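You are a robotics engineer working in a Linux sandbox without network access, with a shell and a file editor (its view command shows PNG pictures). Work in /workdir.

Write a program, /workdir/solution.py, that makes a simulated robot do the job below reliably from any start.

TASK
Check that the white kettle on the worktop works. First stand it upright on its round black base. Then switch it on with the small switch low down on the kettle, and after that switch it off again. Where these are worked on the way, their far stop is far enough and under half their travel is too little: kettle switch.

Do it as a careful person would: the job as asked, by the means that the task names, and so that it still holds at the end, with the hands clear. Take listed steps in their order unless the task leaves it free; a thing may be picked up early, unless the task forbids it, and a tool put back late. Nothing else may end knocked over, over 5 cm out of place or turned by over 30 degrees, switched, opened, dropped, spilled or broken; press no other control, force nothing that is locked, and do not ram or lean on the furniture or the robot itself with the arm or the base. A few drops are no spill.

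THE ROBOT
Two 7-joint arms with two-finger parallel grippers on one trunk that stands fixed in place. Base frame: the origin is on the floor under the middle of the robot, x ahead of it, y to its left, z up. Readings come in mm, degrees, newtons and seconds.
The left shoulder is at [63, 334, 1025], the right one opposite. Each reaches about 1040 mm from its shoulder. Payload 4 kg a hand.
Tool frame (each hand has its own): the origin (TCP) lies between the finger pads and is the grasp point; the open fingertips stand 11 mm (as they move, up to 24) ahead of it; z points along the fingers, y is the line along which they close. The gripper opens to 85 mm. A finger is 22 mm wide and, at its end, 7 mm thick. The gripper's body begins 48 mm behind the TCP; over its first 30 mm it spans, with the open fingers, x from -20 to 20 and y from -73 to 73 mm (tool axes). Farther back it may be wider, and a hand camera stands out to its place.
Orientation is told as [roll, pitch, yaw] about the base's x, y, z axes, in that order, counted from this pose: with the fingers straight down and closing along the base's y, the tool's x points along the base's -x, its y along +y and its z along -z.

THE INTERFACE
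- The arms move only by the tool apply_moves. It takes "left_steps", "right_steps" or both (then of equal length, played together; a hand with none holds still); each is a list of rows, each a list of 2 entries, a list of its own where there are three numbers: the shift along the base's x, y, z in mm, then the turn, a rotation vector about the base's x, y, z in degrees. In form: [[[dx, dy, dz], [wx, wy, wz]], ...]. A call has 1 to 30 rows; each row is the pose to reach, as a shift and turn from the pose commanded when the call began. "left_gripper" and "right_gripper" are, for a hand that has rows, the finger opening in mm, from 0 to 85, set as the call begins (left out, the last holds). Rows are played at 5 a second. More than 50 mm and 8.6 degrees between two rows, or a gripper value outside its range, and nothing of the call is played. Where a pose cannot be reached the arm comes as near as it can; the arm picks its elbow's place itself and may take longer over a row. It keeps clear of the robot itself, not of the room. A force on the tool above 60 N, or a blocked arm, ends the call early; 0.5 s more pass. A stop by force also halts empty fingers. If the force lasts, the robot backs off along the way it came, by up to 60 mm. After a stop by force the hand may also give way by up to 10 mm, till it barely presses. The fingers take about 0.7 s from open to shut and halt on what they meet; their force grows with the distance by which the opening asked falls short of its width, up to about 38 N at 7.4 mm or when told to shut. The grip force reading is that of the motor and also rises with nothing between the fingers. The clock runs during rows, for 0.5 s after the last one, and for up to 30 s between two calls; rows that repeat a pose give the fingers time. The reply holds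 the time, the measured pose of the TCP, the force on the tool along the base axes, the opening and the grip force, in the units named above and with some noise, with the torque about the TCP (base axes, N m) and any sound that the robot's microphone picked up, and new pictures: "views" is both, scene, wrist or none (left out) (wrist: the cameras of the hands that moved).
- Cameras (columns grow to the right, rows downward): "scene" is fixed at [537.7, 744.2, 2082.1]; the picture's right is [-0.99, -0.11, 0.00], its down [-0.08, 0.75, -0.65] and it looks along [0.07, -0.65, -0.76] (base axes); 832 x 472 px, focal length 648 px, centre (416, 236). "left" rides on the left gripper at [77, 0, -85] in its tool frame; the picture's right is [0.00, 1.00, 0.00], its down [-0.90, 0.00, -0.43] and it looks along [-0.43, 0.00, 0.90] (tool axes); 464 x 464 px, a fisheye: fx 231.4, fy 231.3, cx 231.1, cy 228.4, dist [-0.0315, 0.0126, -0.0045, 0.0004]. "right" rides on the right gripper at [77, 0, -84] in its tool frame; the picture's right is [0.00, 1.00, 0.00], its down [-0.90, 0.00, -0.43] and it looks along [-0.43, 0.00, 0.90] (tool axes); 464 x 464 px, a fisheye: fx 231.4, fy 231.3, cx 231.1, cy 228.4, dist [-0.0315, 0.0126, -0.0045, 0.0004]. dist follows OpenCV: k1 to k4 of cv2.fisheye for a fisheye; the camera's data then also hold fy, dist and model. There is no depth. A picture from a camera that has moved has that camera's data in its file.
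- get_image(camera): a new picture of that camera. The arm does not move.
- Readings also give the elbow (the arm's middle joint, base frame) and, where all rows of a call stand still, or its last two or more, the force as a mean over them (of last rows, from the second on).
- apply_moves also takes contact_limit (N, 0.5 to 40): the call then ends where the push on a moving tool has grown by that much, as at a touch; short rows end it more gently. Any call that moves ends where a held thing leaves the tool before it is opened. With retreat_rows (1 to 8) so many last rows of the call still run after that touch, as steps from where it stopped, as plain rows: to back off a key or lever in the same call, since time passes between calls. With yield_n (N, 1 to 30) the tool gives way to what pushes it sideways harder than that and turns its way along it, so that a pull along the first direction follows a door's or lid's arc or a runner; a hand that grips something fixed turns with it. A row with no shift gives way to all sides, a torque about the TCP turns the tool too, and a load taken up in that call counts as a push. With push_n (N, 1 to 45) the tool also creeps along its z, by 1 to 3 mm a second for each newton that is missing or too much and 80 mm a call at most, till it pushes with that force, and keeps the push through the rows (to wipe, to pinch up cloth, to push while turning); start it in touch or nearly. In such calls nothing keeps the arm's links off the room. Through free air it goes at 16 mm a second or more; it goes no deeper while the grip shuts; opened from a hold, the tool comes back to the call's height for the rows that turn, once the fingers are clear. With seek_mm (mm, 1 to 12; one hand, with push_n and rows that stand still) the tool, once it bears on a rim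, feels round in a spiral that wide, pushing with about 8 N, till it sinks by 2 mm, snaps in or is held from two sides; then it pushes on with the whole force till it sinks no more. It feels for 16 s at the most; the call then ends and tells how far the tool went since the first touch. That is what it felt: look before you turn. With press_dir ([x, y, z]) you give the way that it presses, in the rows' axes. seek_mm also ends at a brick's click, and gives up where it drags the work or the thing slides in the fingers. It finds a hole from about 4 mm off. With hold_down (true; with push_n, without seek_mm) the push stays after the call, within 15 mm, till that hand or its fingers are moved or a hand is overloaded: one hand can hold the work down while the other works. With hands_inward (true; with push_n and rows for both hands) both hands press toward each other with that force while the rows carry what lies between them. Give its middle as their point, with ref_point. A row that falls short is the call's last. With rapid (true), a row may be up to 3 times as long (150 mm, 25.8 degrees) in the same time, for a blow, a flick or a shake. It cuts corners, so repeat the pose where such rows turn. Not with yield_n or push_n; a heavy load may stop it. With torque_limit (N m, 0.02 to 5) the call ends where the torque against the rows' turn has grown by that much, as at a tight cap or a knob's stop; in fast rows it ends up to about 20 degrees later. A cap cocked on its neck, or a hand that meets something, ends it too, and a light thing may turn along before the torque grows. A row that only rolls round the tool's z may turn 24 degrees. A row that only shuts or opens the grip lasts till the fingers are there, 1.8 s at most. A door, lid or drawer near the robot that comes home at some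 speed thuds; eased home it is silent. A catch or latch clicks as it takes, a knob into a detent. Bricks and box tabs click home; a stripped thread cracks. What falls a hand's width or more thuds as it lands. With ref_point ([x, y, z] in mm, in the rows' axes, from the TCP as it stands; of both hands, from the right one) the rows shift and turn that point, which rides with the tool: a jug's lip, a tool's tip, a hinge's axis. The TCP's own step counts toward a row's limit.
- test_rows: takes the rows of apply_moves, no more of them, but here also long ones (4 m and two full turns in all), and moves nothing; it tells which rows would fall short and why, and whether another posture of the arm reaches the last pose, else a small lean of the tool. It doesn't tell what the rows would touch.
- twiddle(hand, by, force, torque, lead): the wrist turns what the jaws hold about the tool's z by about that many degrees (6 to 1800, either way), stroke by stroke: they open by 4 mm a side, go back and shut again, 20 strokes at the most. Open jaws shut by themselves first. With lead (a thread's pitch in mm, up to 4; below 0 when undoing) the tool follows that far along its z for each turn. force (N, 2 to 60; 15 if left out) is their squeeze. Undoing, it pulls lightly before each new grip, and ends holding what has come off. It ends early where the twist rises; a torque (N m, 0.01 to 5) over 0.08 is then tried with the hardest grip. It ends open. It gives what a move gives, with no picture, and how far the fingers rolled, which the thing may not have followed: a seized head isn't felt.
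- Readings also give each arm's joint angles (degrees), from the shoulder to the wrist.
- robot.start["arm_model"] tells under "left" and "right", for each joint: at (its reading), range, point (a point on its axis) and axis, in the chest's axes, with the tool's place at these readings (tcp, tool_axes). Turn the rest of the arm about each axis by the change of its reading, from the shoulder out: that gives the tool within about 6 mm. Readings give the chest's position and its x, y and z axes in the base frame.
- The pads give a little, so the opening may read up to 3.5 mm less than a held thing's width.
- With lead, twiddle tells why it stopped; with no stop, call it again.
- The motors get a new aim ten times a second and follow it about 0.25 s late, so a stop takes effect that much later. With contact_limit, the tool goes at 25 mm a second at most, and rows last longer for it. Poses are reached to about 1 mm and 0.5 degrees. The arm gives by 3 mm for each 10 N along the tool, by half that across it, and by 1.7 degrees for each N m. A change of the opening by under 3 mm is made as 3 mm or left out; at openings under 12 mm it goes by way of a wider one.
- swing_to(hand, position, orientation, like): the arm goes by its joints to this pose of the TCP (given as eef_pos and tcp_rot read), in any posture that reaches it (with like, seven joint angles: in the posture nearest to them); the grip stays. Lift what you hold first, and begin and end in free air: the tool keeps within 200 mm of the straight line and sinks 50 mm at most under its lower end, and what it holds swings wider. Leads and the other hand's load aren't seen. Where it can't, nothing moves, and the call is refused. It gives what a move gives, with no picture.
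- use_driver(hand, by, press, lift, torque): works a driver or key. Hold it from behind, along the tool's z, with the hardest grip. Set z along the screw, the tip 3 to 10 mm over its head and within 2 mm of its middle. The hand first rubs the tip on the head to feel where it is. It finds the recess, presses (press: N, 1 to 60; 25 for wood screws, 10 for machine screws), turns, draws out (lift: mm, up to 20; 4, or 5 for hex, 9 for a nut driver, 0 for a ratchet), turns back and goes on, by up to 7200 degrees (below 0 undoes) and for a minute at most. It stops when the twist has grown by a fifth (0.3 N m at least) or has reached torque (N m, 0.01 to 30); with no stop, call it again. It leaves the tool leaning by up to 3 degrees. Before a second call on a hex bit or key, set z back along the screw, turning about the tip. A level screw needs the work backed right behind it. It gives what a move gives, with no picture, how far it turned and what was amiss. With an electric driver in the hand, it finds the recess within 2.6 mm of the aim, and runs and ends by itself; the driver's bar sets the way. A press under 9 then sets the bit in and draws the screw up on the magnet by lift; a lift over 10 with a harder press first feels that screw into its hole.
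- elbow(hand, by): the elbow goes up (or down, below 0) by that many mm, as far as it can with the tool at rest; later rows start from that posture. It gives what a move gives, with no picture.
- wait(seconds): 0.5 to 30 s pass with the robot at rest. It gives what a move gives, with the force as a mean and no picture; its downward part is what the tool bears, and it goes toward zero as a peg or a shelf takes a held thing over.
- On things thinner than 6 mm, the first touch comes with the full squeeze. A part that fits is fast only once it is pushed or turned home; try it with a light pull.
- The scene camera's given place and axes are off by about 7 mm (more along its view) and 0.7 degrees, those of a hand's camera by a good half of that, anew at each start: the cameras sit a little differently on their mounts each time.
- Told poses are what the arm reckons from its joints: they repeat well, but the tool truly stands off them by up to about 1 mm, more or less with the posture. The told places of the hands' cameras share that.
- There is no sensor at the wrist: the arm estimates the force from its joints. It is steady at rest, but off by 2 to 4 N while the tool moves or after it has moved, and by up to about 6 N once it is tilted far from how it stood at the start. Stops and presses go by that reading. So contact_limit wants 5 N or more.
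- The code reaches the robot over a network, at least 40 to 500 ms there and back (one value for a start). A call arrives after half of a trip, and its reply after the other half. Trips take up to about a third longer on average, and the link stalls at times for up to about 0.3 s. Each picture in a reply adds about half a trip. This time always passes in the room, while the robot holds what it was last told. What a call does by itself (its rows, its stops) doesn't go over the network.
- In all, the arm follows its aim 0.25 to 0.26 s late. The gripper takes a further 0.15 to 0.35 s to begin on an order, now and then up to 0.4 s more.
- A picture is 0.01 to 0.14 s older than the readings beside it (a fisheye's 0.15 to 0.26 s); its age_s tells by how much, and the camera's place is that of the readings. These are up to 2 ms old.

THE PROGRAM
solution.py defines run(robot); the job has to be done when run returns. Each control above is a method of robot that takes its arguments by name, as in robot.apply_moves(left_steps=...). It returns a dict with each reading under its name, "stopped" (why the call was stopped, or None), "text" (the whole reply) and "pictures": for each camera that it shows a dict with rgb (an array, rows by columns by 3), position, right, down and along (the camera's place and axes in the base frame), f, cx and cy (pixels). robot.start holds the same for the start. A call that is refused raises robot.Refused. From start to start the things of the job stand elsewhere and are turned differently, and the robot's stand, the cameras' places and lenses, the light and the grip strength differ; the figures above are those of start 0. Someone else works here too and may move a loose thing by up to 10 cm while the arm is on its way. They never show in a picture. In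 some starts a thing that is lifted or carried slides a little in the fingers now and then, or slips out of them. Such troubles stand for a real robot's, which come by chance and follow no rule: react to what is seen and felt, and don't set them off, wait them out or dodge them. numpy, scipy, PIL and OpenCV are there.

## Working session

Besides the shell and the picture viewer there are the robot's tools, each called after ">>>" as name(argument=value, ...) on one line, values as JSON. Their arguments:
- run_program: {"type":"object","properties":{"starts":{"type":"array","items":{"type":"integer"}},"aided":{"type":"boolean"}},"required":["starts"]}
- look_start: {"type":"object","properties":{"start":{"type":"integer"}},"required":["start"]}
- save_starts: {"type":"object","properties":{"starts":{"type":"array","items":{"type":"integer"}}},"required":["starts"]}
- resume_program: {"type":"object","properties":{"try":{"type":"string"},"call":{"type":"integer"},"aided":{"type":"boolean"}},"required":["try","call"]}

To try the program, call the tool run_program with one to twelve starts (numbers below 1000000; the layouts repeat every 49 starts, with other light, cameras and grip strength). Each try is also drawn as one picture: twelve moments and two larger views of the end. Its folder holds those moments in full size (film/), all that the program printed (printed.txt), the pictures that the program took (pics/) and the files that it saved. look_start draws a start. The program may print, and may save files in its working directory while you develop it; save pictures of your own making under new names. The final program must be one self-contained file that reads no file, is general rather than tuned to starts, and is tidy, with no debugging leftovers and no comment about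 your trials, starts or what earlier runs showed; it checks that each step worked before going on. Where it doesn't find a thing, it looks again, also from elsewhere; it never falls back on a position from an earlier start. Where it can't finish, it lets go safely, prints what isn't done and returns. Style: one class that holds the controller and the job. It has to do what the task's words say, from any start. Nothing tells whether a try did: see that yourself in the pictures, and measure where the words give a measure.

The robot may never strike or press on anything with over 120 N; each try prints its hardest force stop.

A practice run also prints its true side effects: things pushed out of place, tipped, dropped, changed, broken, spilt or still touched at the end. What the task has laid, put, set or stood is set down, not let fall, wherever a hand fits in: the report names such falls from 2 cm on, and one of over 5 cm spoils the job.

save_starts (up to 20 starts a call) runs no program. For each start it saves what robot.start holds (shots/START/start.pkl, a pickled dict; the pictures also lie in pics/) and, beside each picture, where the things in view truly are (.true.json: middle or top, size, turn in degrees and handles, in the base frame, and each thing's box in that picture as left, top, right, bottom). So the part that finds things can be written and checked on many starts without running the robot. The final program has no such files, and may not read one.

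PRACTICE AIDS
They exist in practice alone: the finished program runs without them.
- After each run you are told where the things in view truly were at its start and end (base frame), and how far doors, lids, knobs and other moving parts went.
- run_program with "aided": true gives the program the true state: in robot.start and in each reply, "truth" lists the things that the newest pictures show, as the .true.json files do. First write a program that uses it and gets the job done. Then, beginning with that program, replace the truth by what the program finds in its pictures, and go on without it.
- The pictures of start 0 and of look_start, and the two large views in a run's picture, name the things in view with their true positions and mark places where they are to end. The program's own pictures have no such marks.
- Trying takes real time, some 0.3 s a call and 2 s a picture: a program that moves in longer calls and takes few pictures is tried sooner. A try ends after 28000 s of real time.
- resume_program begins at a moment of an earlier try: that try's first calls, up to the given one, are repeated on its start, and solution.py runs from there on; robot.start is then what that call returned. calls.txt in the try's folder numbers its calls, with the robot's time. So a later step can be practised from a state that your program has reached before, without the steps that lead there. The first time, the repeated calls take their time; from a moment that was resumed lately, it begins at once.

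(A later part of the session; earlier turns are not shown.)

```bash
cd /workdir && for i in 3 4 5 6; do echo "--exp$i"; cut -c1-220 dev/exp$i.py | head -24; done; for r in 002 003 004 005 006 007 008 009; do echo == $r; cat runs/${r}_*/printed.txt | cut -c1-150 | head -14; done
```

```text
--exp3
def run(robot):
    b=B(robot)
    K,yaw=b.kettle(); Bs=np.array(b.truth['kettle base']['top'])
    b.swing('left',Bs+hd(125)*330+Z*220,aim(-60,35)); b.pic('left')
    r,z,pitch=85,178,2
    R=aim(yaw+180,pitch); g=K+hd(yaw)*r+Z*z
    b.swing('right',g-R[:,2]*90+Z*30,R)
    b.move('right',g-R[:,2]*90,R,grip=50)
    b.move('right',g,contact_limit=8); b.br('right',' at')
    b.move('right',grip=0,hold=6); b.pic('left'); b.br('right','grip'); b.pic('right')
    b.move('right',g+Z*50,step=5,hold=3); b.pic('left'); b.br('right','lift'); b.pic('right')
    y2=203
    R2=aim(y2+180,pitch-3); g2=Bs+hd(y2)*r+Z*z
    b.move('right',g2+Z*33,R2,step=15); b.pic('left'); b.br('right','carry'); b.rep('right'); print(b.truth['kettle lid']['centre'])
    k=b.truth['kettle']; print(Bs, np.array(k['centre'])-31*hd(k['yaw']))
    d=Bs-(np.array(k['centre'])-31*hd(k['yaw'])); d[2]=0
    g2=g2+d
    b.move('right',g2+Z*33)
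    for dz in (15,10,5,0,-4):
        b.move('right',g2+Z*dz,step=3,hold=3); b.pic('left'); b.br('right','down'); b.tr()
    b.move('right',grip=50,hold=5); b.pic('left'); b.br('right','open'); b.tr()
    b.move('right',g2-R2[:,2]*100); b.pic('right'); b.br('right','off'); b.tr()
    K,yaw=b.kettle(); print(K,yaw,b.truth['kettle switch'])
    R=aim(yaw-60+180,35); g=K+hd(yaw-60)*(110+10)+Z*(22+8)
--exp4
def run(robot):
    b=B(robot)
    b.pic('left'); b.pic('right')
    K,yaw=b.kettle(); print(K,yaw,b.truth['kettle switch'])
    u=hd(yaw-60)
    R=aim(yaw-60+180,40)
    tip=K+u*112+Z*26
    g=tip-R[:,2]*24+R[:,0]*11
    b.move('left',g+Z*15,R,grip=0,hold=3); b.pic('left'); b.rep('left')
    for dz in list(range(2,-36,-3)):
        b.move('left',g+Z*dz,hold=2); b.pic('left'); b.br('left','sw %d'%dz)
        if b.last['left_wrist_force'][2]>22: break
    b.move('left',g+Z*15,hold=3); b.pic('left'); b.br('left','up')
    R=aim(yaw-60+180,35); g=K+u*122+Z*20
    b.move('left',g-R[:,2]*50,R,grip=50); b.pic('left'); b.rep('left')
    b.move('left',g,contact_limit=8); b.pic('left'); b.br('left','at')
    b.move('left',grip=0,hold=6); b.pic('left'); b.br('left','grip')
    piv=K+u*72+Z*22; ax=np.cross(Z,u)
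    for a in range(2,24,2):
        Q=Rot.from_rotvec(-ax*min(a,14),degrees=True).as_matrix()
        b.move('left',piv+Q@(g-piv)+Z*max(0,a-14),Q@R,hold=2); b.pic('left'); b.br('left','sw %d'%a)
    b.move('left',grip=50,hold=4); b.move('left',g-R[:,2]*80); b.pic('left'); b.br('left','end')
    b.save()
--exp5
def grasp(K,yaw,r,al,be,roll,z=180):
    R=Rot.from_euler('z',yaw,degrees=True).as_matrix()@Rot.from_euler('x',be,degrees=True).as_matrix()@aim(180,al,roll)
    return K+hd(yaw)*r+Z*z,R
def post(h,p,R):
    c=[]
    for fl in (1,-1):
        for sw in range(-40,41,10):
            q=ik(h,p,R,sw,fl)[0]; c.append((np.sum((q/LIM)**8)+(sw/100)**2,q))
    return min(c,key=lambda x:x[0])[1]
def rows(b,h,poses):
    p0,Rc=b.cmd[h]
    r=[[list(p-p0),list(Rot.from_matrix(R@Rc.T).as_rotvec(degrees=True))] for p,R in poses]
    o=b.upd(b.r.apply_moves(**{h+'_steps':r})); b.cmd[h]=poses[-1] if not o['stopped'] else b.pose(h)
def run(robot):
    b=B(robot)
    K,yaw=b.kettle()
    p,R=K+hd(130)*330+Z*280,aim(-50,40); b.swing('left',p,R,post('left',p,R)); b.pic('left')
    G=(92,100,0,180)
    g,R=grasp(K,yaw,*G)
    p=g-R[:,2]*90; b.swing('right',p,R,post('right',p,R)); b.rep('right'); b.pic('right')
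    b.move('right',g,grip=50); b.br('right','at')
    b.move('right',grip=0,hold=4); b.pic('left'); b.br('right','grip')
    for k in range(3):
        rows(b,'right',[grasp(K,yaw-k*32-i*8,*G) for i in range(1,5)]); b.pic('left'); b.br('right','rot'); print(b.kettle(),b.last['right_joint angles'])
--exp6
def post(h,p,R):
    c=[]
    for fl in (1,-1):
        for sw in range(-40,41,10):
            q=ik(h,p,R,sw,fl)[0]; c.append((np.sum((q/LIM)**6)+(sw/100)**2,q))
    return min(c,key=lambda x:x[0])[1]
def both(b,T):
    n=1;D={}
    for h,(p,R) in T.items():
        p0,Rc=b.cmd[h]; w=Rot.from_matrix(R@Rc.T).as_rotvec(degrees=True); d=p-p0; D[h]=(d,w)
        n=int(max(n,np.ceil(np.linalg.norm(d)/45),np.ceil(np.linalg.norm(w)/8)))
    o=b.upd(b.r.apply_moves(**{h+'_steps':[[list(d*(i+1)/n),list(w*(i+1)/n)] for i in range(n)] for h,(d,w) in D.items()}))
    for h in T: b.cmd[h]=T[h]
def run(robot):
    b=B(robot)
    for c in ('scene','left','right'): b.shots.append((c,robot.start['pictures'][c],dict(b.truth),{k:v for k,v in b.last.items() if k not in('pictures','truth')}))
    both(b,{h:(np.array([400.,s*250,1290]),Rot.from_euler('y',-25,degrees=True).as_matrix()@R0) for h,s in (('left',1),('right',-1))})
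    b.rep('left'); b.rep('right')
    for h,s in (('left',1),('right',-1)):
        p,R=np.array([470.,s*290,1290]),aim(-s*20,40); q=post(h,p,R); print(q.round()); b.swing(h,p,R,q); b.rep(h)
    for c in ('scene','left','right'): b.pic(c)
    print(b.truth.keys())
    b.save()
== 002
== 003
== 004
[{'name': 'kettle', 'centre': [622.0, -32.0, 1008.0], 'size': [219.0, 156.0, 196.0], 'yaw': 177.0, 'tilt': 0, 'foot_top_z': [910.0, 1106.0], 'handles'
['Refused', 'start']
[652.95751558 -33.62241464 910.        ] 177.0
 t 4.3 left [574.7, 182.5, 1170.0] [0.0, 45.1, 110.1] F [3.1, -0.3, 0.7] M [0.09, 0.29, -0.11] gap 85.1 0.1 q [13.7, 19.2, 31.2, 79.3, -55.2, 83.8, 92
 t 10.2 right [442.4, -22.2, 1120.9] [0.2, 69.8, 177.0] F [3.6, -0.5, 0.0] M [0.15, 0.21, 0.13] gap 85.1 0.1 q [85.1, 13.6, 13.5, 117.6, 81.0, 64.0, -
 t 12.2 right [461.9, -24.0, 1053.6] [0.1, 69.9, 176.8] F [1.4, -0.5, -0.6] M [0.11, -0.03, 0.25] gap 85.1 0.1 q [83.5, 22.2, 16.4, 122.6, 89.0, 58.1,
     ["right joints allow a turn about the tool's z of: [30.0, -310.0]"]
 t 16.4 right [527.5, -27.2, 1030.4] [0.1, 69.8, 176.9] F [3.2, 0.7, -1.4] M [-0.04, 0.1, -0.08] gap 85.1 0.0 q [75.9, 27.8, 20.3, 119.9, 98.6, 49.7, 
     ["right joints allow a turn about the tool's z of: [30.0, -320.0]"]
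grip t 20.2 right [527.0, -26.8, 1030.3] [0.1, 69.8, 177.1] F [-0.8, 1.7, -0.3] M [0.05, -0.29, 0.07] gap 22.7 42.6 q [75.8, 27.7, 20.2, 120.1, 98.9, 
     ["right joints allow a turn about the tool's z of: [30.0, -320.0]"]
   K [622.0, -33.0, 1008.0] 178.0 0 [910.0, 1106.0] SW 0.0 lid -0.0 B [894.0, 185.0, 927.0]
lift t 22.9 right [527.8, -27.4, 1033.5] [0.5, 69.4, 177.3] F [3.1, -0.4, -10.6] M [-0.11, 0.23, -0.06] gap 22.7 43.2 q [75.7, 27.0, 20.1, 119.5, 97.8
     ["right joints allow a turn about the tool's z of: [30.0, -320.0]"]
== 005
solution.py:73: UserWarning: Gimbal lock detected. Setting third angle to zero since it is not possible to uniquely determine all angles.
  if first: b.swing('right',g-R[:,2]*110+Z*30,R); first=False
T2 at [567.6, -29.4, 1090.3] [33.8, 90.0, -149.2] F [1.7, 0.4, -2.9] M [0.09, -0.36, 0.07] gap 85.1 0.0  | K [622.0, -32.0, 1008.0] 177.0 tilt 0 910.0
grip [566.8, -28.2, 1090.6] [21.5, 90.0, -161.3] F [1.5, 3.0, -1.4] M [0.12, -0.13, 0.11] gap 24.0 43.2  | K [622.0, -33.0, 1008.0] 177.0 tilt 0 910.0
lift [567.6, -29.2, 1095.9] [19.5, 89.3, -163.6] F [1.9, -2.2, -11.9] M [-0.03, 0.07, 0.31] gap 24.0 43.0  | K [620.0, -34.0, 1012.0] 177.0 tilt 2 910
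lift [567.4, -28.7, 1105.6] [7.1, 88.3, -175.9] F [3.0, 0.7, -15.1] M [0.11, 0.69, 0.1] gap 24.0 42.9  | K [614.0, -33.0, 1019.0] 177.0 tilt 6 911.0 S
lift [566.7, -28.2, 1129.7] [59.7, 89.9, -123.2] F [2.5, 0.0, -15.5] M [0.2, 0.67, 0.23] gap 24.0 43.2  | K [617.0, -34.0, 1045.0] 177.0 tilt 4 939.0 
lift [567.5, -29.1, 1159.7] [67.7, 89.7, -115.3] F [3.0, -0.5, -15.1] M [0.1, 0.55, 0.25] gap 24.0 43.2  | K [617.0, -33.0, 1075.0] 177.0 tilt 4 969.0
down [566.5, -28.9, 1094.4] [178.4, 87.8, -4.6] F [-0.5, -1.0, -3.9] M [-0.03, -0.64, 0.35] gap 24.0 42.5  | K [619.0, -33.0, 1011.0] 177.0 tilt 2 910
off [467.0, -24.2, 1090.3] [171.6, 86.8, -11.3] F [3.1, -1.1, -2.1] M [-0.08, -0.48, 0.31] gap 85.1 0.1  | K [619.0, -34.0, 1008.0] 177.0 tilt 0 910.0
T4 at [547.0, -30.8, 1075.8] [0.3, 48.1, 177.7] F [2.0, -0.3, -1.3] M [0.13, 0.1, 0.07] gap 85.1 0.1  | K [619.0, -34.0, 1008.0] 177.0 tilt 0 910.0 SW
grip [546.7, -30.6, 1075.7] [0.3, 48.1, 177.8] F [1.3, 0.8, -1.2] M [0.27, -0.1, -0.02] gap 23.7 42.4  | K [619.0, -35.0, 1008.0] 178.0 tilt 0 910.0 S
lift [548.0, -30.5, 1081.3] [0.5, 47.8, 177.8] F [1.7, -0.6, -9.7] M [0.13, 0.23, 0.06] gap 23.0 42.7  | K [618.0, -35.0, 1011.0] 177.0 tilt 2 910.0 S
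lift [547.6, -30.5, 1093.5] [0.3, 47.8, 177.7] F [4.2, -0.1, -8.2] M [0.03, 0.65, 0.02] gap 23.0 42.7  | K [612.0, -34.0, 1018.0] 177.0 tilt 6 909.0 S
== 006
Traceback (most recent call last):
  File "solution.py", line 74, in run
    b.swing('right',g-R[:,2]*110+Z*30,R)
    ~~~~~~~^^^^^^^^^^^^^^^^^^^^^^^^^^^^^
  File "solution.py", line 53, in swing
    o=s.upd(s.r.swing_to(hand=h,position=list(map(float,p)),orientation=list(map(float,R2rpy(R))),**kw))
            ~~~~~~~~~~~~^^^^^^^^^^^^^^^^^^^^^^^^^^^^^^^^^^^^^^^^^^^^^^^^^^^^^^^^^^^^^^^^^^^^^^^^^^^^^^^
== 007
 at [593.6, -88.9, 1088.1] [-3.5, 87.9, 153.3] F [-1.6, -1.1, -5.2] M [-0.25, -0.47, 0.22] gap 50.4 0.0  | K [643.0, -110.0, 1008.0] 157.0 tilt 0 910.
grip [593.5, -89.1, 1088.1] [-3.2, 87.9, 153.6] F [-1.8, -1.3, -4.9] M [-0.08, -0.64, 0.36] gap 24.0 39.5  | K [643.0, -110.0, 1008.0] 157.0 tilt 0 91
lift [593.2, -89.3, 1137.6] [-1.8, 87.7, 155.3] F [-2.9, -0.2, -20.2] M [0.04, -0.1, 0.14] gap 24.0 40.1  | K [639.0, -108.0, 1055.0] 157.0 tilt 3 952
carry [863.5, -148.5, 1134.4] [100.4, 89.1, -56.7] F [-0.9, -0.1, -18.9] M [-0.1, 0.11, -0.16] gap 24.0 39.7  | K [912.0, -128.0, 1053.0] -157.0 tilt 
 t 39.8 right [863.5, -148.5, 1134.4] [100.4, 89.1, -56.7] F [-0.9, -0.1, -18.9] M [-0.1, 0.11, -0.16] gap 24.0 39.7 q [-28.1, 69.1, -78.4, 86.7, 173.
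     ['taken']
[939.0, -115.0, 1153.0]
[ 941. -114.  927.] [ 940.53565046 -115.88733502 1053.        ]
down [863.9, -145.2, 1119.8] [-61.8, 90.0, 141.1] F [0.0, -0.5, -19.2] M [-0.01, 0.02, 0.01] gap 24.0 39.6  | K [911.0, -123.0, 1039.0] -157.0 tilt 1 
   K [911.0, -123.0, 1039.0] -157.0 1 [939.0, 1139.0] SW 0.0 lid -0.0 B [941.0, -114.0, 927.0]
down [863.8, -145.0, 1115.8] [178.9, 89.4, 21.9] F [-1.5, -0.6, -18.4] M [-0.01, 0.17, -0.08] gap 24.0 40.0  | K [912.0, -122.0, 1035.0] -157.0 tilt 1
   K [912.0, -122.0, 1035.0] -157.0 1 [935.0, 1134.0] SW 0.0 lid -0.0 B [941.0, -114.0, 927.0]
down [863.3, -145.4, 1110.7] [179.2, 89.4, 22.2] F [-0.4, -0.5, -17.7] M [0.02, 0.28, -0.09] gap 24.0 39.5  | K [911.0, -123.0, 1029.0] -157.0 tilt 1 
   K [911.0, -123.0, 1029.0] -157.0 1 [930.0, 1129.0] SW 0.0 lid -0.0 B [941.0, -114.0, 927.0]
== 008
[ 939.53565046 -109.88733502  926.        ] -157.0 {'name': 'kettle switch', 'centre': [851.0, -42.0, 948.0], 'handles': [[847.0, -39.0, 952.0]], 'mov
 t 64.0 left [840.4, -36.7, 991.8] [-0.2, 50.0, 142.9] F [2.1, 4.3, -2.3] M [-0.39, 0.08, -1.0] gap 0.0 32.4 q [27.0, 52.2, 15.4, 55.8, -48.6, 30.8, 4
     ['taken']
sw 2 [840.8, -36.4, 978.3] [-0.2, 50.0, 142.9] F [1.4, 3.6, -2.1] M [-0.3, -0.11, -0.74] gap 0.0 32.0  | K [911.0, -122.0, 1024.0] -157.0 tilt 0 926.0
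sw -1 [840.7, -36.8, 975.0] [-0.2, 50.0, 142.9] F [2.2, 2.9, -1.4] M [-0.17, -0.01, -0.68] gap 0.0 30.5  | K [911.0, -122.0, 1024.0] -157.0 tilt 0 926
sw -4 [840.8, -37.0, 974.7] [-0.2, 50.2, 142.9] F [2.9, 2.3, 1.4] M [-0.16, 0.13, -0.62] gap 0.0 30.1  | K [911.0, -122.0, 1024.0] -157.0 tilt 0 926.0
sw -7 [840.8, -36.9, 974.3] [-0.2, 50.4, 142.9] F [1.6, 3.3, 3.7] M [-0.17, 0.11, -0.62] gap 0.0 29.5  | K [911.0, -122.0, 1024.0] -157.0 tilt 0 926.0
   >> heard: click
sw -10 [841.3, -36.1, 968.2] [-0.2, 49.9, 142.9] F [1.5, 3.1, -2.6] M [-0.27, -0.12, -0.84] gap 0.0 32.1  | K [911.0, -122.0, 1024.0] -157.0 tilt 0 92
sw -13 [841.1, -36.5, 965.3] [-0.2, 50.0, 142.9] F [0.2, 3.7, 1.1] M [-0.29, -0.07, -0.76] gap 0.0 29.6  | K [911.0, -122.0, 1024.0] -157.0 tilt 0 926
sw -16 [841.1, -36.4, 965.2] [-0.3, 50.2, 142.8] F [-1.2, 4.4, 3.8] M [-0.28, -0.05, -0.76] gap 0.0 29.9  | K [911.0, -122.0, 1024.0] -157.0 tilt 0 92
sw -19 [841.0, -36.4, 965.1] [-0.3, 50.4, 142.8] F [-2.3, 5.2, 6.1] M [-0.28, -0.05, -0.78] gap 0.0 30.2  | K [911.0, -122.0, 1024.0] -157.0 tilt 0 92
sw -22 [841.0, -36.4, 965.0] [-0.3, 50.5, 142.8] F [-3.0, 5.7, 8.3] M [-0.29, -0.06, -0.78] gap 0.0 30.5  | K [911.0, -122.0, 1024.0] -157.0 tilt 0 92
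sw -25 [841.0, -36.3, 965.0] [-0.3, 50.7, 142.8] F [-4.0, 6.0, 10.6] M [-0.32, -0.08, -0.77] gap 0.0 29.9  | K [911.0, -122.0, 1024.0] -157.0 tilt 0 9
== 009
Traceback (most recent call last):
  File "solution.py", line 107, in run
    p=g-R[:,2]*90; b.swing('right',p,R,post('right',p,R)); b.rep('right'); b.pic('right')
                   ~~~~~~~^^^^^^^^^^^^^^^^^^^^^^^^^^^^^^^
  File "solution.py", line 53, in swing
    o=s.upd(s.r.swing_to(hand=h,position=list(map(float,p)),orientation=list(map(float,R2rpy(R))),**kw))
            ~~~~~~~~~~~~^^^^^^^^^^^^^^^^^^^^^^^^^^^^^^^^^^^^^^^^^^^^^^^^^^^^^^^^^^^^^^^^^^^^^^^^^^^^^^^
cat: 'runs/003_*/printed.txt': No such file or directory
```

```bash
cd /workdir && wc -l src/*.py && cat src/job.py
```

```text
  309 src/geo.py
  410 src/job.py
  350 src/plan.py
  404 src/see.py
 1473 total


# ---------------------------------------------------------------- the job

class KettleCheck:
    """Drives the robot through the job. A step that goes wrong raises RuntimeError and is begun anew."""

    def __init__(self, robot):
        self.robot = robot
        self.state = dict(robot.start)
        self.chance = np.random.default_rng(0)
        self.calibration = fresh_calibration()
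        self.things, self.room, self.views = {}, {}, []
        self.switch, self.has_been_on, self.clicks = 0., False, 0
        self.holder, self.in_hand, self.level = None, None, 0.
        self.low, self.off_post = set(), set()

    # ------------------------------------------------------------ readings and moves

    def call(self, control, **arguments):
        reply = getattr(self.robot, control)(**arguments)
        self.state.update(reply)
        self.clicks += any('heard' in row and 'click' in row for row in reply['text'].splitlines())
        return reply

    def reading(self, hand, name):
        return np.array(self.state[f'{hand}_{name}'])

    def tool(self, hand):
        T = shift(*self.reading(hand, 'eef_pos'))
        T[:3, :3] = Rotation.from_euler('xyz', self.reading(hand, 'tcp_rot'), degrees=True).as_matrix() @ TOOL_DOWN
        return T

    def arm(self, hand):
        return arm_balls(hand, self.tool(hand), self.reading(hand, 'elbow'), self.reading(hand, 'finger_gap'))

    def world(self):
        return {**self.things, **self.room}

    def follow(self, hand, poses, step=32., **options):
        """Moves the tool through the poses. Tells whether it got through without being stopped."""
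        poses = route([self.tool(hand), *poses], step, 6.5)[1:]
        for first in range(0, len(poses), 30):
            rows = [np.array(offset(self.tool(hand), pose)).tolist() for pose in poses[first:first + 30]]
            if self.call('apply_moves', **{hand + '_steps': rows}, **options)['stopped']:
                return False
        return True

    def reach(self, hand, poses, **options):
        """Moves the empty hand through the poses, and makes sure that it has arrived."""
        arrived = self.follow(hand, poses, **options)
        if not arrived or np.linalg.norm(offset(self.tool(hand), poses[-1])) > 6:
            raise RuntimeError(f'the {hand} hand did not get where it was sent')

    def grip(self, hand, gap):
        self.call('apply_moves', **{hand + '_steps': [[[0, 0, 0], [0, 0, 0]]] * 3, hand + '_gripper': gap})
        return float(self.reading(hand, 'finger_gap'))

    def swing(self, hand, goal):
        """Takes an arm through free air to a posture."""
        for attempt in range(4):
            start = self.reading(hand, 'joint angles')
            if abs(start - goal).max() < 3:
                return
            legs = plan_swings(hand, start, goal, self.world(), self.arm(OTHER[hand]), self.chance, attempt == 0)
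            try:
                for joints in legs or ():
                    T = arm_pose(hand, joints)[0]
                    if self.call('swing_to', hand=hand, position=T[:3, 3].tolist(), orientation=told_angles(T),
                                 like=joints.tolist())['stopped']:
                        raise RuntimeError(f'the {hand} arm was stopped on its way')
                if legs:
                    return
            except self.robot.Refused:
                continue
        raise RuntimeError(f'the {hand} arm finds no free way')

    def steer_elbow(self, hand, swivel):
        """Swings the elbow about the resting hand. It goes in whole steps, and only on the side where it is."""
        joints = self.reading(hand, 'joint angles')
        now = swivel_of(hand, joints)
        steps = now + np.sign(swivel - now) * np.arange(0, abs(swivel - now) + 1, ELBOW_STEP)
        postures, elbows, _ = solve_arm(hand, self.tool(hand), steps[:, None], np.sign(joints[5]))
        count = np.cumprod(joint_room(postures[1:]) > 1).sum()
        rise = float(elbows[count, 2] - elbows[0, 2])
        if swivel * now > 0 and abs(swivel) > 10 and abs(rise) > 5:
            stopped = self.call('elbow', hand=hand, by=rise)['stopped']
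            if stopped or abs(swivel_of(hand, self.reading(hand, 'joint angles')) - steps[count]) > 20:
                raise RuntimeError(f'the {hand} elbow did not get where it was sent')

    def park(self, hand, keep_off, choice=0):
        """Takes an arm to a place from where it sees the things and keeps off the given spheres."""
        seen = [self.things[name][:3, 3] for name in ('kettle', 'base') if name in self.things]
        target = np.mean(seen, 0) if seen else np.array([750., 0., WORKTOP])
        keep_off = np.concatenate([keep_off, self.arm(OTHER[hand])])
        postures = lookouts(hand, target, self.world(), keep_off)
        self.swing(hand, postures[choice % len(postures)])
        if self.reading(hand, 'finger_gap') < 84:
            self.grip(hand, 85)

    def stage(self, hand, postures):
        """Clears the other arm out of the way of a run of postures, and takes this arm to the first of them."""
        swept = arm_balls(hand, *arm_pose(hand, postures[::2])[:2], OPEN).reshape(-1, 4)
        if arm_room(self.arm(OTHER[hand]), {}, swept) < 50 or OTHER[hand] in self.off_post:
            self.park(OTHER[hand], swept)
            self.off_post.discard(OTHER[hand])
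        self.off_post.add(hand)
        self.swing(hand, postures[0])
        self.steer_elbow(hand, swivel_of(hand, postures[0]))

    def withdraw(self, hand):
        """Lets go, and takes the hand out of the things by the way with the most room."""
        if self.reading(hand, 'finger_gap') < OPEN - 5:
            self.grip(hand, OPEN)
        ways = [way_out(hand, self.tool(hand), back) for back in (45, 70, 20, 0)]
        rooms = [min(clearance(self.world(), way[2:], OPEN_HAND).min(initial=5), 3) for way in ways]
        self.follow(hand, ways[np.argmax(rooms)][1:], contact_limit=25)
        self.low.discard(hand)

    # ------------------------------------------------------------ looking

    def take_views(self, pictures):
        body = np.concatenate([self.arm(hand) for hand in HANDS] + [SHOULDER_BALLS])
        self.views = [make_view(camera, picture, self.calibration['mounts'][CAMERAS.index(camera)], body)
                      for camera, picture in pictures.items()]
        for view in self.views:
            if view['camera'] in HANDS and self.reading(view['camera'], 'finger_gap') > 84:
                view['open hand'] = self.tool(view['camera'])

    def is_over_base(self, pose, reach):
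        return 'base' in self.things and np.linalg.norm((pose - self.things['base'])[:2, 3]) < reach

    def fit_things(self, covered):
        """Fits the kettle and the base to the views.

        A kettle that stands level on the worktop keeps to that, and a covered base lies as it was last seen to.
        """
        things = dict(self.things)
        freedom = {name: LOOSE[name] for name in LOOSE if name in things}
        if covered:
            freedom['base'] = (0.3, 0.1)
        kettle = things.get('kettle')
        if kettle is not None and not self.holder and abs(kettle[2, 3] - WORKTOP) < 6 and tilt_of(kettle) < 2.5:
            things['kettle'], freedom['kettle'] = standing(*kettle[:2, 3], yaw_of(kettle)), (1.5, 0.7)
        return fit(self.views, things, self.calibration, freedom, self.switch)

    def track(self, slack):
        """Brings the kettle and the base up to date with the views. Gives the quality of their fits."""
        covered = 'kettle' in self.things and self.is_over_base(self.things['kettle'], 150)
        doubt = {'kettle': FAIR_FIT, 'base': GOOD_FIT if covered else FAIR_FIT}
        things, calibration, quality = self.fit_things(covered)
        for name in LOOSE:
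            if quality.get(name, 0) < GOOD_FIT:
                if name == 'kettle' and self.holder:
                    slips = self.tool(self.holder) @ shift(SLIPS[:, 0]) @ turn('y', SLIPS[:, 1]) @ self.in_hand
                    pose, found = best_fit(self.views, name, slips, self.things, self.calibration)
                else:
                    pose, found = find(self.views, name, self.things, self.calibration, slack)
                if found > max(quality.get(name, 0) + 0.05, doubt[name] if name in self.things else 0.4):
                    self.things[name] = pose
                    things, calibration, quality = self.fit_things(covered)
        self.things.update({name: things[name] for name in quality if quality[name] > doubt[name]})
        if quality and min(quality.values()) > FAIR_FIT:
            self.calibration = calibration
        return quality

    def spot_obstacles(self, slack, afresh):
        """Finds the toaster and the mug. Each is taken to stay where it was unless it shows clearly better elsewhere."""
        for name in ('toaster', 'mug'):
            old = None if afresh else self.things.get(name)
            areas = [WORK_AREA] if old is None else [old[:2, 3:] + (-reach, reach + 1) for reach in (290, 160)]
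            (pose, score), *here = (search(self.views, name, without(self.things, name, 'base'), slack, area)[0] for area in areas)
            if score > max([0.24] + [score_here + 0.08 for _, score_here in here]):
                self.things[name] = pose

    def look(self, afresh=False):
        """Takes a picture with each camera and finds the things in them."""
        self.take_views({camera: self.call('get_image', camera=camera)['pictures'][camera] for camera in CAMERAS})
        if self.holder:
            self.things['kettle'] = self.tool(self.holder) @ self.in_hand
        slack = {'scene': 10 if afresh else 5, 'left': 5, 'right': 5}
        quality = self.track(slack)
        self.spot_obstacles(slack, afresh)
        if quality.get('kettle', 0) < FAIR_FIT:
            raise RuntimeError('the kettle is not to be seen')
        if self.holder:
            self.in_hand = np.linalg.inv(self.tool(self.holder)) @ self.things['kettle']
        return quality

    def glance(self):
        """Finds what the pictures of the start show, so that the arms can move."""
        self.take_views(self.state['pictures'])
        slack = {'scene': 15, 'left': 5, 'right': 5}
        self.track(slack)
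        self.spot_obstacles(slack, True)
        self.room = room_of(self.things)

    def survey(self):
        """Looks from the hands' lookouts, and from other ones until the kettle and the base are found."""
        for choice in range(4):
            for hand in HANDS:
                self.park(hand, np.zeros((0, 4)), choice)
            self.off_post = set()
            try:
                if self.look(afresh=True).get('base', 0) > FAIR_FIT:
                    self.room = room_of(self.things)
                    return
            except RuntimeError:
                continue
        raise RuntimeError('the kettle and its base were not both found')

    def has_moved(self, before):
        """Whether any of the things stands clearly elsewhere than before."""
        moves = {name: offset(before[name], self.things[name]) for name in before}
        return (np.linalg.norm(moves['kettle'][1]) > 5 or len(before) < len(self.things)
                or any(np.linalg.norm(moved) > (12 if name in LOOSE else 25) for name, (moved, _) in moves.items()))

    def approach(self, plan):
        """Brings the open fingers round a part of the kettle. Gives up where things have moved since the plan."""
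        hand, planned = plan['hand'], dict(self.things)
        grasp = switch_grasp(self.switch, plan['dip']) if plan['do'] == 'switch' else plan['grasp']
        self.stage(hand, plan['postures'])
        self.look()
        if self.has_moved(planned):
            return False
        self.low.add(hand)
        self.reach(hand, way_up(hand, self.things['kettle'] @ grasp @ shift(z=-45))[::-1],
                   contact_limit=10, **{hand + '_gripper': OPEN})
        self.look()
        return not self.has_moved(planned)

    def take(self, hand, grasp, width, what):
        """Puts the fingers round a part of the kettle and shuts them."""
        target = self.things['kettle'] @ grasp
        self.reach(hand, [target @ shift(z=-40), target], contact_limit=10)
        if not -4 < self.grip(hand, 0) - width < 8:
            raise RuntimeError(f'the fingers did not close on {what}')

    # ------------------------------------------------------------ standing the kettle on its base

    def is_seated(self):
        """Whether the kettle stands upright in the middle of its base. The cord may lie between them."""
        if not self.things.keys() >= LOOSE.keys():
            return False
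        moved = (self.things['kettle'] - seat_of(self.things['base'], 0))[:3, 3]
        return np.hypot(*moved[:2]) < 8 and -4 < moved[2] < 10 and tilt_of(self.things['kettle']) < 5

    def turn_kettle(self, plan):
        hand, angle = plan['hand'], plan['angle']
        self.take(hand, plan['grasp'], 2 * HANDLE_RADIUS, 'the handle')
        axis, begun = shift(*self.things['kettle'][:3, 3]), self.tool(hand)
        turns = axis @ turn('z', np.linspace(0, angle, int(abs(angle) / 4) + 2)[1:]) @ np.linalg.inv(axis)
        self.follow(hand, turns @ begun, contact_limit=20)
        self.things['kettle'] = self.tool(hand) @ np.linalg.inv(begun) @ self.things['kettle']

    def hang(self, pose):
        """Moves the held kettle to a pose, and makes sure that it is still held and has got there.

        Heights count from the one last asked for, since the arm may sag.
        """
        hand, target = self.holder, pose @ np.linalg.inv(self.in_hand)
        arrived = self.follow(hand, [shift(z=self.tool(hand)[2, 3] - self.level) @ target], 16.)
        self.level, self.things['kettle'] = target[2, 3], self.tool(hand) @ self.in_hand
        if self.reading(hand, 'finger_gap') < 2 * HANDLE_RADIUS - 7:
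            self.holder = None
            raise RuntimeError('the kettle slipped out of the fingers')
        short = (pose - self.things['kettle'])[:3, 3]
        if not arrived or np.hypot(*short[:2]) > 8 or (short[2] > 12 and not self.is_over_base(pose, 100)):
            raise RuntimeError('the kettle did not get where it was sent')

    def check_hold(self):
        """Looks how the kettle hangs in the fingers. The wrist can make up for a small slide only."""
        self.look()
        if tilt_of(CARRY_GRASP @ self.in_hand) > 9:
            raise RuntimeError('the kettle has slid in the fingers')

    def carry_step(self, begin, end):
        """Takes the held kettle from one (pose, swivel) to the next, with the elbow set so that it drifts as planned."""
        hand = self.holder
        path = np.array([self.tool(hand), end[0] @ np.linalg.inv(self.in_hand)])
        drift = np.diff(swivel_of(hand, track_arm(hand, self.reading(hand, 'joint angles')[None], path)[0]))[0]
        self.steer_elbow(hand, (begin[1] + end[1] - drift) / 2)
        self.hang(end[0])

    def carry_kettle(self, plan):
        hand, stations, planned = plan['hand'], list(zip(plan['route'], plan['swivels'])), dict(self.things)
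        self.take(hand, CARRY_GRASP, 2 * HANDLE_RADIUS, 'the handle')
        self.steer_elbow(hand, stations[0][1])
        self.holder, self.level, self.has_been_on = hand, self.tool(hand)[2, 3], False
        self.in_hand = np.linalg.inv(self.tool(hand)) @ self.things['kettle']
        self.hang(stations[0][0])
        self.check_hold()
        load = self.reading(hand, 'wrist_force')[2]
        for count, step in enumerate(zip(stations, stations[1:]), 1):
            if self.has_moved({**planned, 'kettle': self.things['kettle']}):
                raise RuntimeError('a thing has moved while the kettle was on its way')
            self.carry_step(*step)
            if count % 5 == 0 or abs(self.reading(hand, 'wrist_force')[2] - load) > 4:
                self.check_hold()
        self.steer_elbow(hand, stations[-1][1])
        if plan['onto base']:
            self.centre_kettle(yaw_of(stations[-1][0]))
        self.set_down()

    def centre_kettle(self, yaw):
        """Brings the held kettle level over the middle of its base."""
        for tolerance in (1.2, 1.5, 2, 3, 5):
            self.check_hold()
            above = standing(*self.things['base'][:2, 3], yaw, CARRY_HEIGHT - 4)
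            moved, turned = offset(self.things['kettle'], above)
            if np.hypot(*moved[:2]) < tolerance and np.hypot(*turned[:2]) < tolerance:
                return
            if np.hypot(*moved[:2]) > 45:
                break
            self.hang(above)
        raise RuntimeError('the kettle does not come to rest over its base')

    def set_down(self):
        """Lowers the held kettle until it stands. One that hangs askew is first rocked upright over its lowest edge."""
        hand, kettle, self.holder = self.holder, self.things['kettle'], None
        if tilt_of(kettle) > 5:
            foot = ring(77, 0)
            lever = local(kettle, self.tool(hand)[:3, 3]) - foot[place(kettle, foot)[:, 2].argmin()]
            rocked = (turn('z', yaw_of(kettle)) - kettle)[:3, :3] @ lever
            self.follow(hand, [shift(*rocked) @ self.tool(hand)], 4., contact_limit=20)
            self.in_hand = np.linalg.inv(CARRY_GRASP)
        self.follow(hand, [shift(z=-CARRY_HEIGHT - 25) @ self.tool(hand)], 3., contact_limit=9)
        self.things['kettle'] = self.tool(hand) @ self.in_hand

    # ------------------------------------------------------------ the switch

    def read_switch(self, hand):
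        """Looks whether the switch's lamp is lit, and which way its paddle stands."""
        lit = lamp_glow(self.views[CAMERAS.index(hand)], self.things['kettle']) > 0.35
        down, up = (switch_match(self.views, self.things, angle) for angle in (SWITCH_TRAVEL, 0.))
        self.switch = SWITCH_TRAVEL if lit or down > up + 0.2 else 0.
        self.has_been_on = self.has_been_on or lit

    def flip(self, hand, dip):
        """Pinches the paddle and turns it about its pivot to its other stop."""
        goal = SWITCH_TRAVEL - self.switch
        self.take(hand, switch_grasp(self.switch, dip), 25.5, 'the switch')
        pivot, clicks = self.things['kettle'] @ switch_frame(0), self.clicks
        way, force = np.sign(goal - self.switch), self.reading(hand, 'wrist_force')
        for angle in (4, 4, 3, 3, 2, 2, 2):
            self.follow(hand, [pivot @ turn('y', way * angle) @ np.linalg.inv(pivot) @ self.tool(hand)])
            if self.clicks > clicks or way * (self.reading(hand, 'wrist_force') - force)[2] > 12:
                break
        self.grip(hand, OPEN)
        self.follow(hand, [self.things['kettle'] @ switch_grasp(goal, dip) @ shift(z=-45)])
        if self.clicks > clicks:
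            self.switch = goal
        self.look()
        self.read_switch(hand)
        if self.switch != goal or not self.has_been_on:
            raise RuntimeError('the kettle did not go ' + ('on' if goal else 'off'))

    def work_switch(self, plan):
        self.read_switch(plan['hand'])
        while self.is_seated() and (self.switch or not self.has_been_on):
            self.flip(plan['hand'], plan['dip'])

    # ------------------------------------------------------------ the whole job

    def left_to_do(self):
        steps = {'stand the kettle on its base': not self.is_seated(), 'switch it on': not self.has_been_on,
                 'switch it off': self.switch or not self.has_been_on}
        return [step for step, is_open in steps.items() if is_open]

    def advance(self):
        """Plans the next step from what is seen, takes it, and looks at what has come of it."""
        plan = plan_next(self.world(), self.is_seated())
        if not plan:
            raise RuntimeError('the hands find no way to reach the kettle')
        if self.approach(plan):
            {'turn': self.turn_kettle, 'carry': self.carry_kettle, 'switch': self.work_switch}[plan['do']](plan)
        if self.low:
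            self.let_go()
            self.look()

    def let_go(self):
        """Puts down what is held, and takes the hands up out of the things."""
        if self.holder:
            self.set_down()
        for hand in list(self.low):
            self.withdraw(hand)

    def run(self):
        self.glance()
        lost, setbacks = True, 0
        for _ in range(30):
            try:
                if lost:
                    self.survey()
                lost = False
                if not self.left_to_do():
                    print('The kettle stands on its base and has been switched on and off.')
                    return
                self.advance()
            except (RuntimeError, self.robot.Refused) as trouble:
                print('Setback:', trouble)
                self.let_go()
                lost, setbacks = True, setbacks + 1
                if setbacks > 5:
                    break
        print('Not done:', ', '.join(self.left_to_do()))


def run(robot):
    KettleCheck(robot).run()
```

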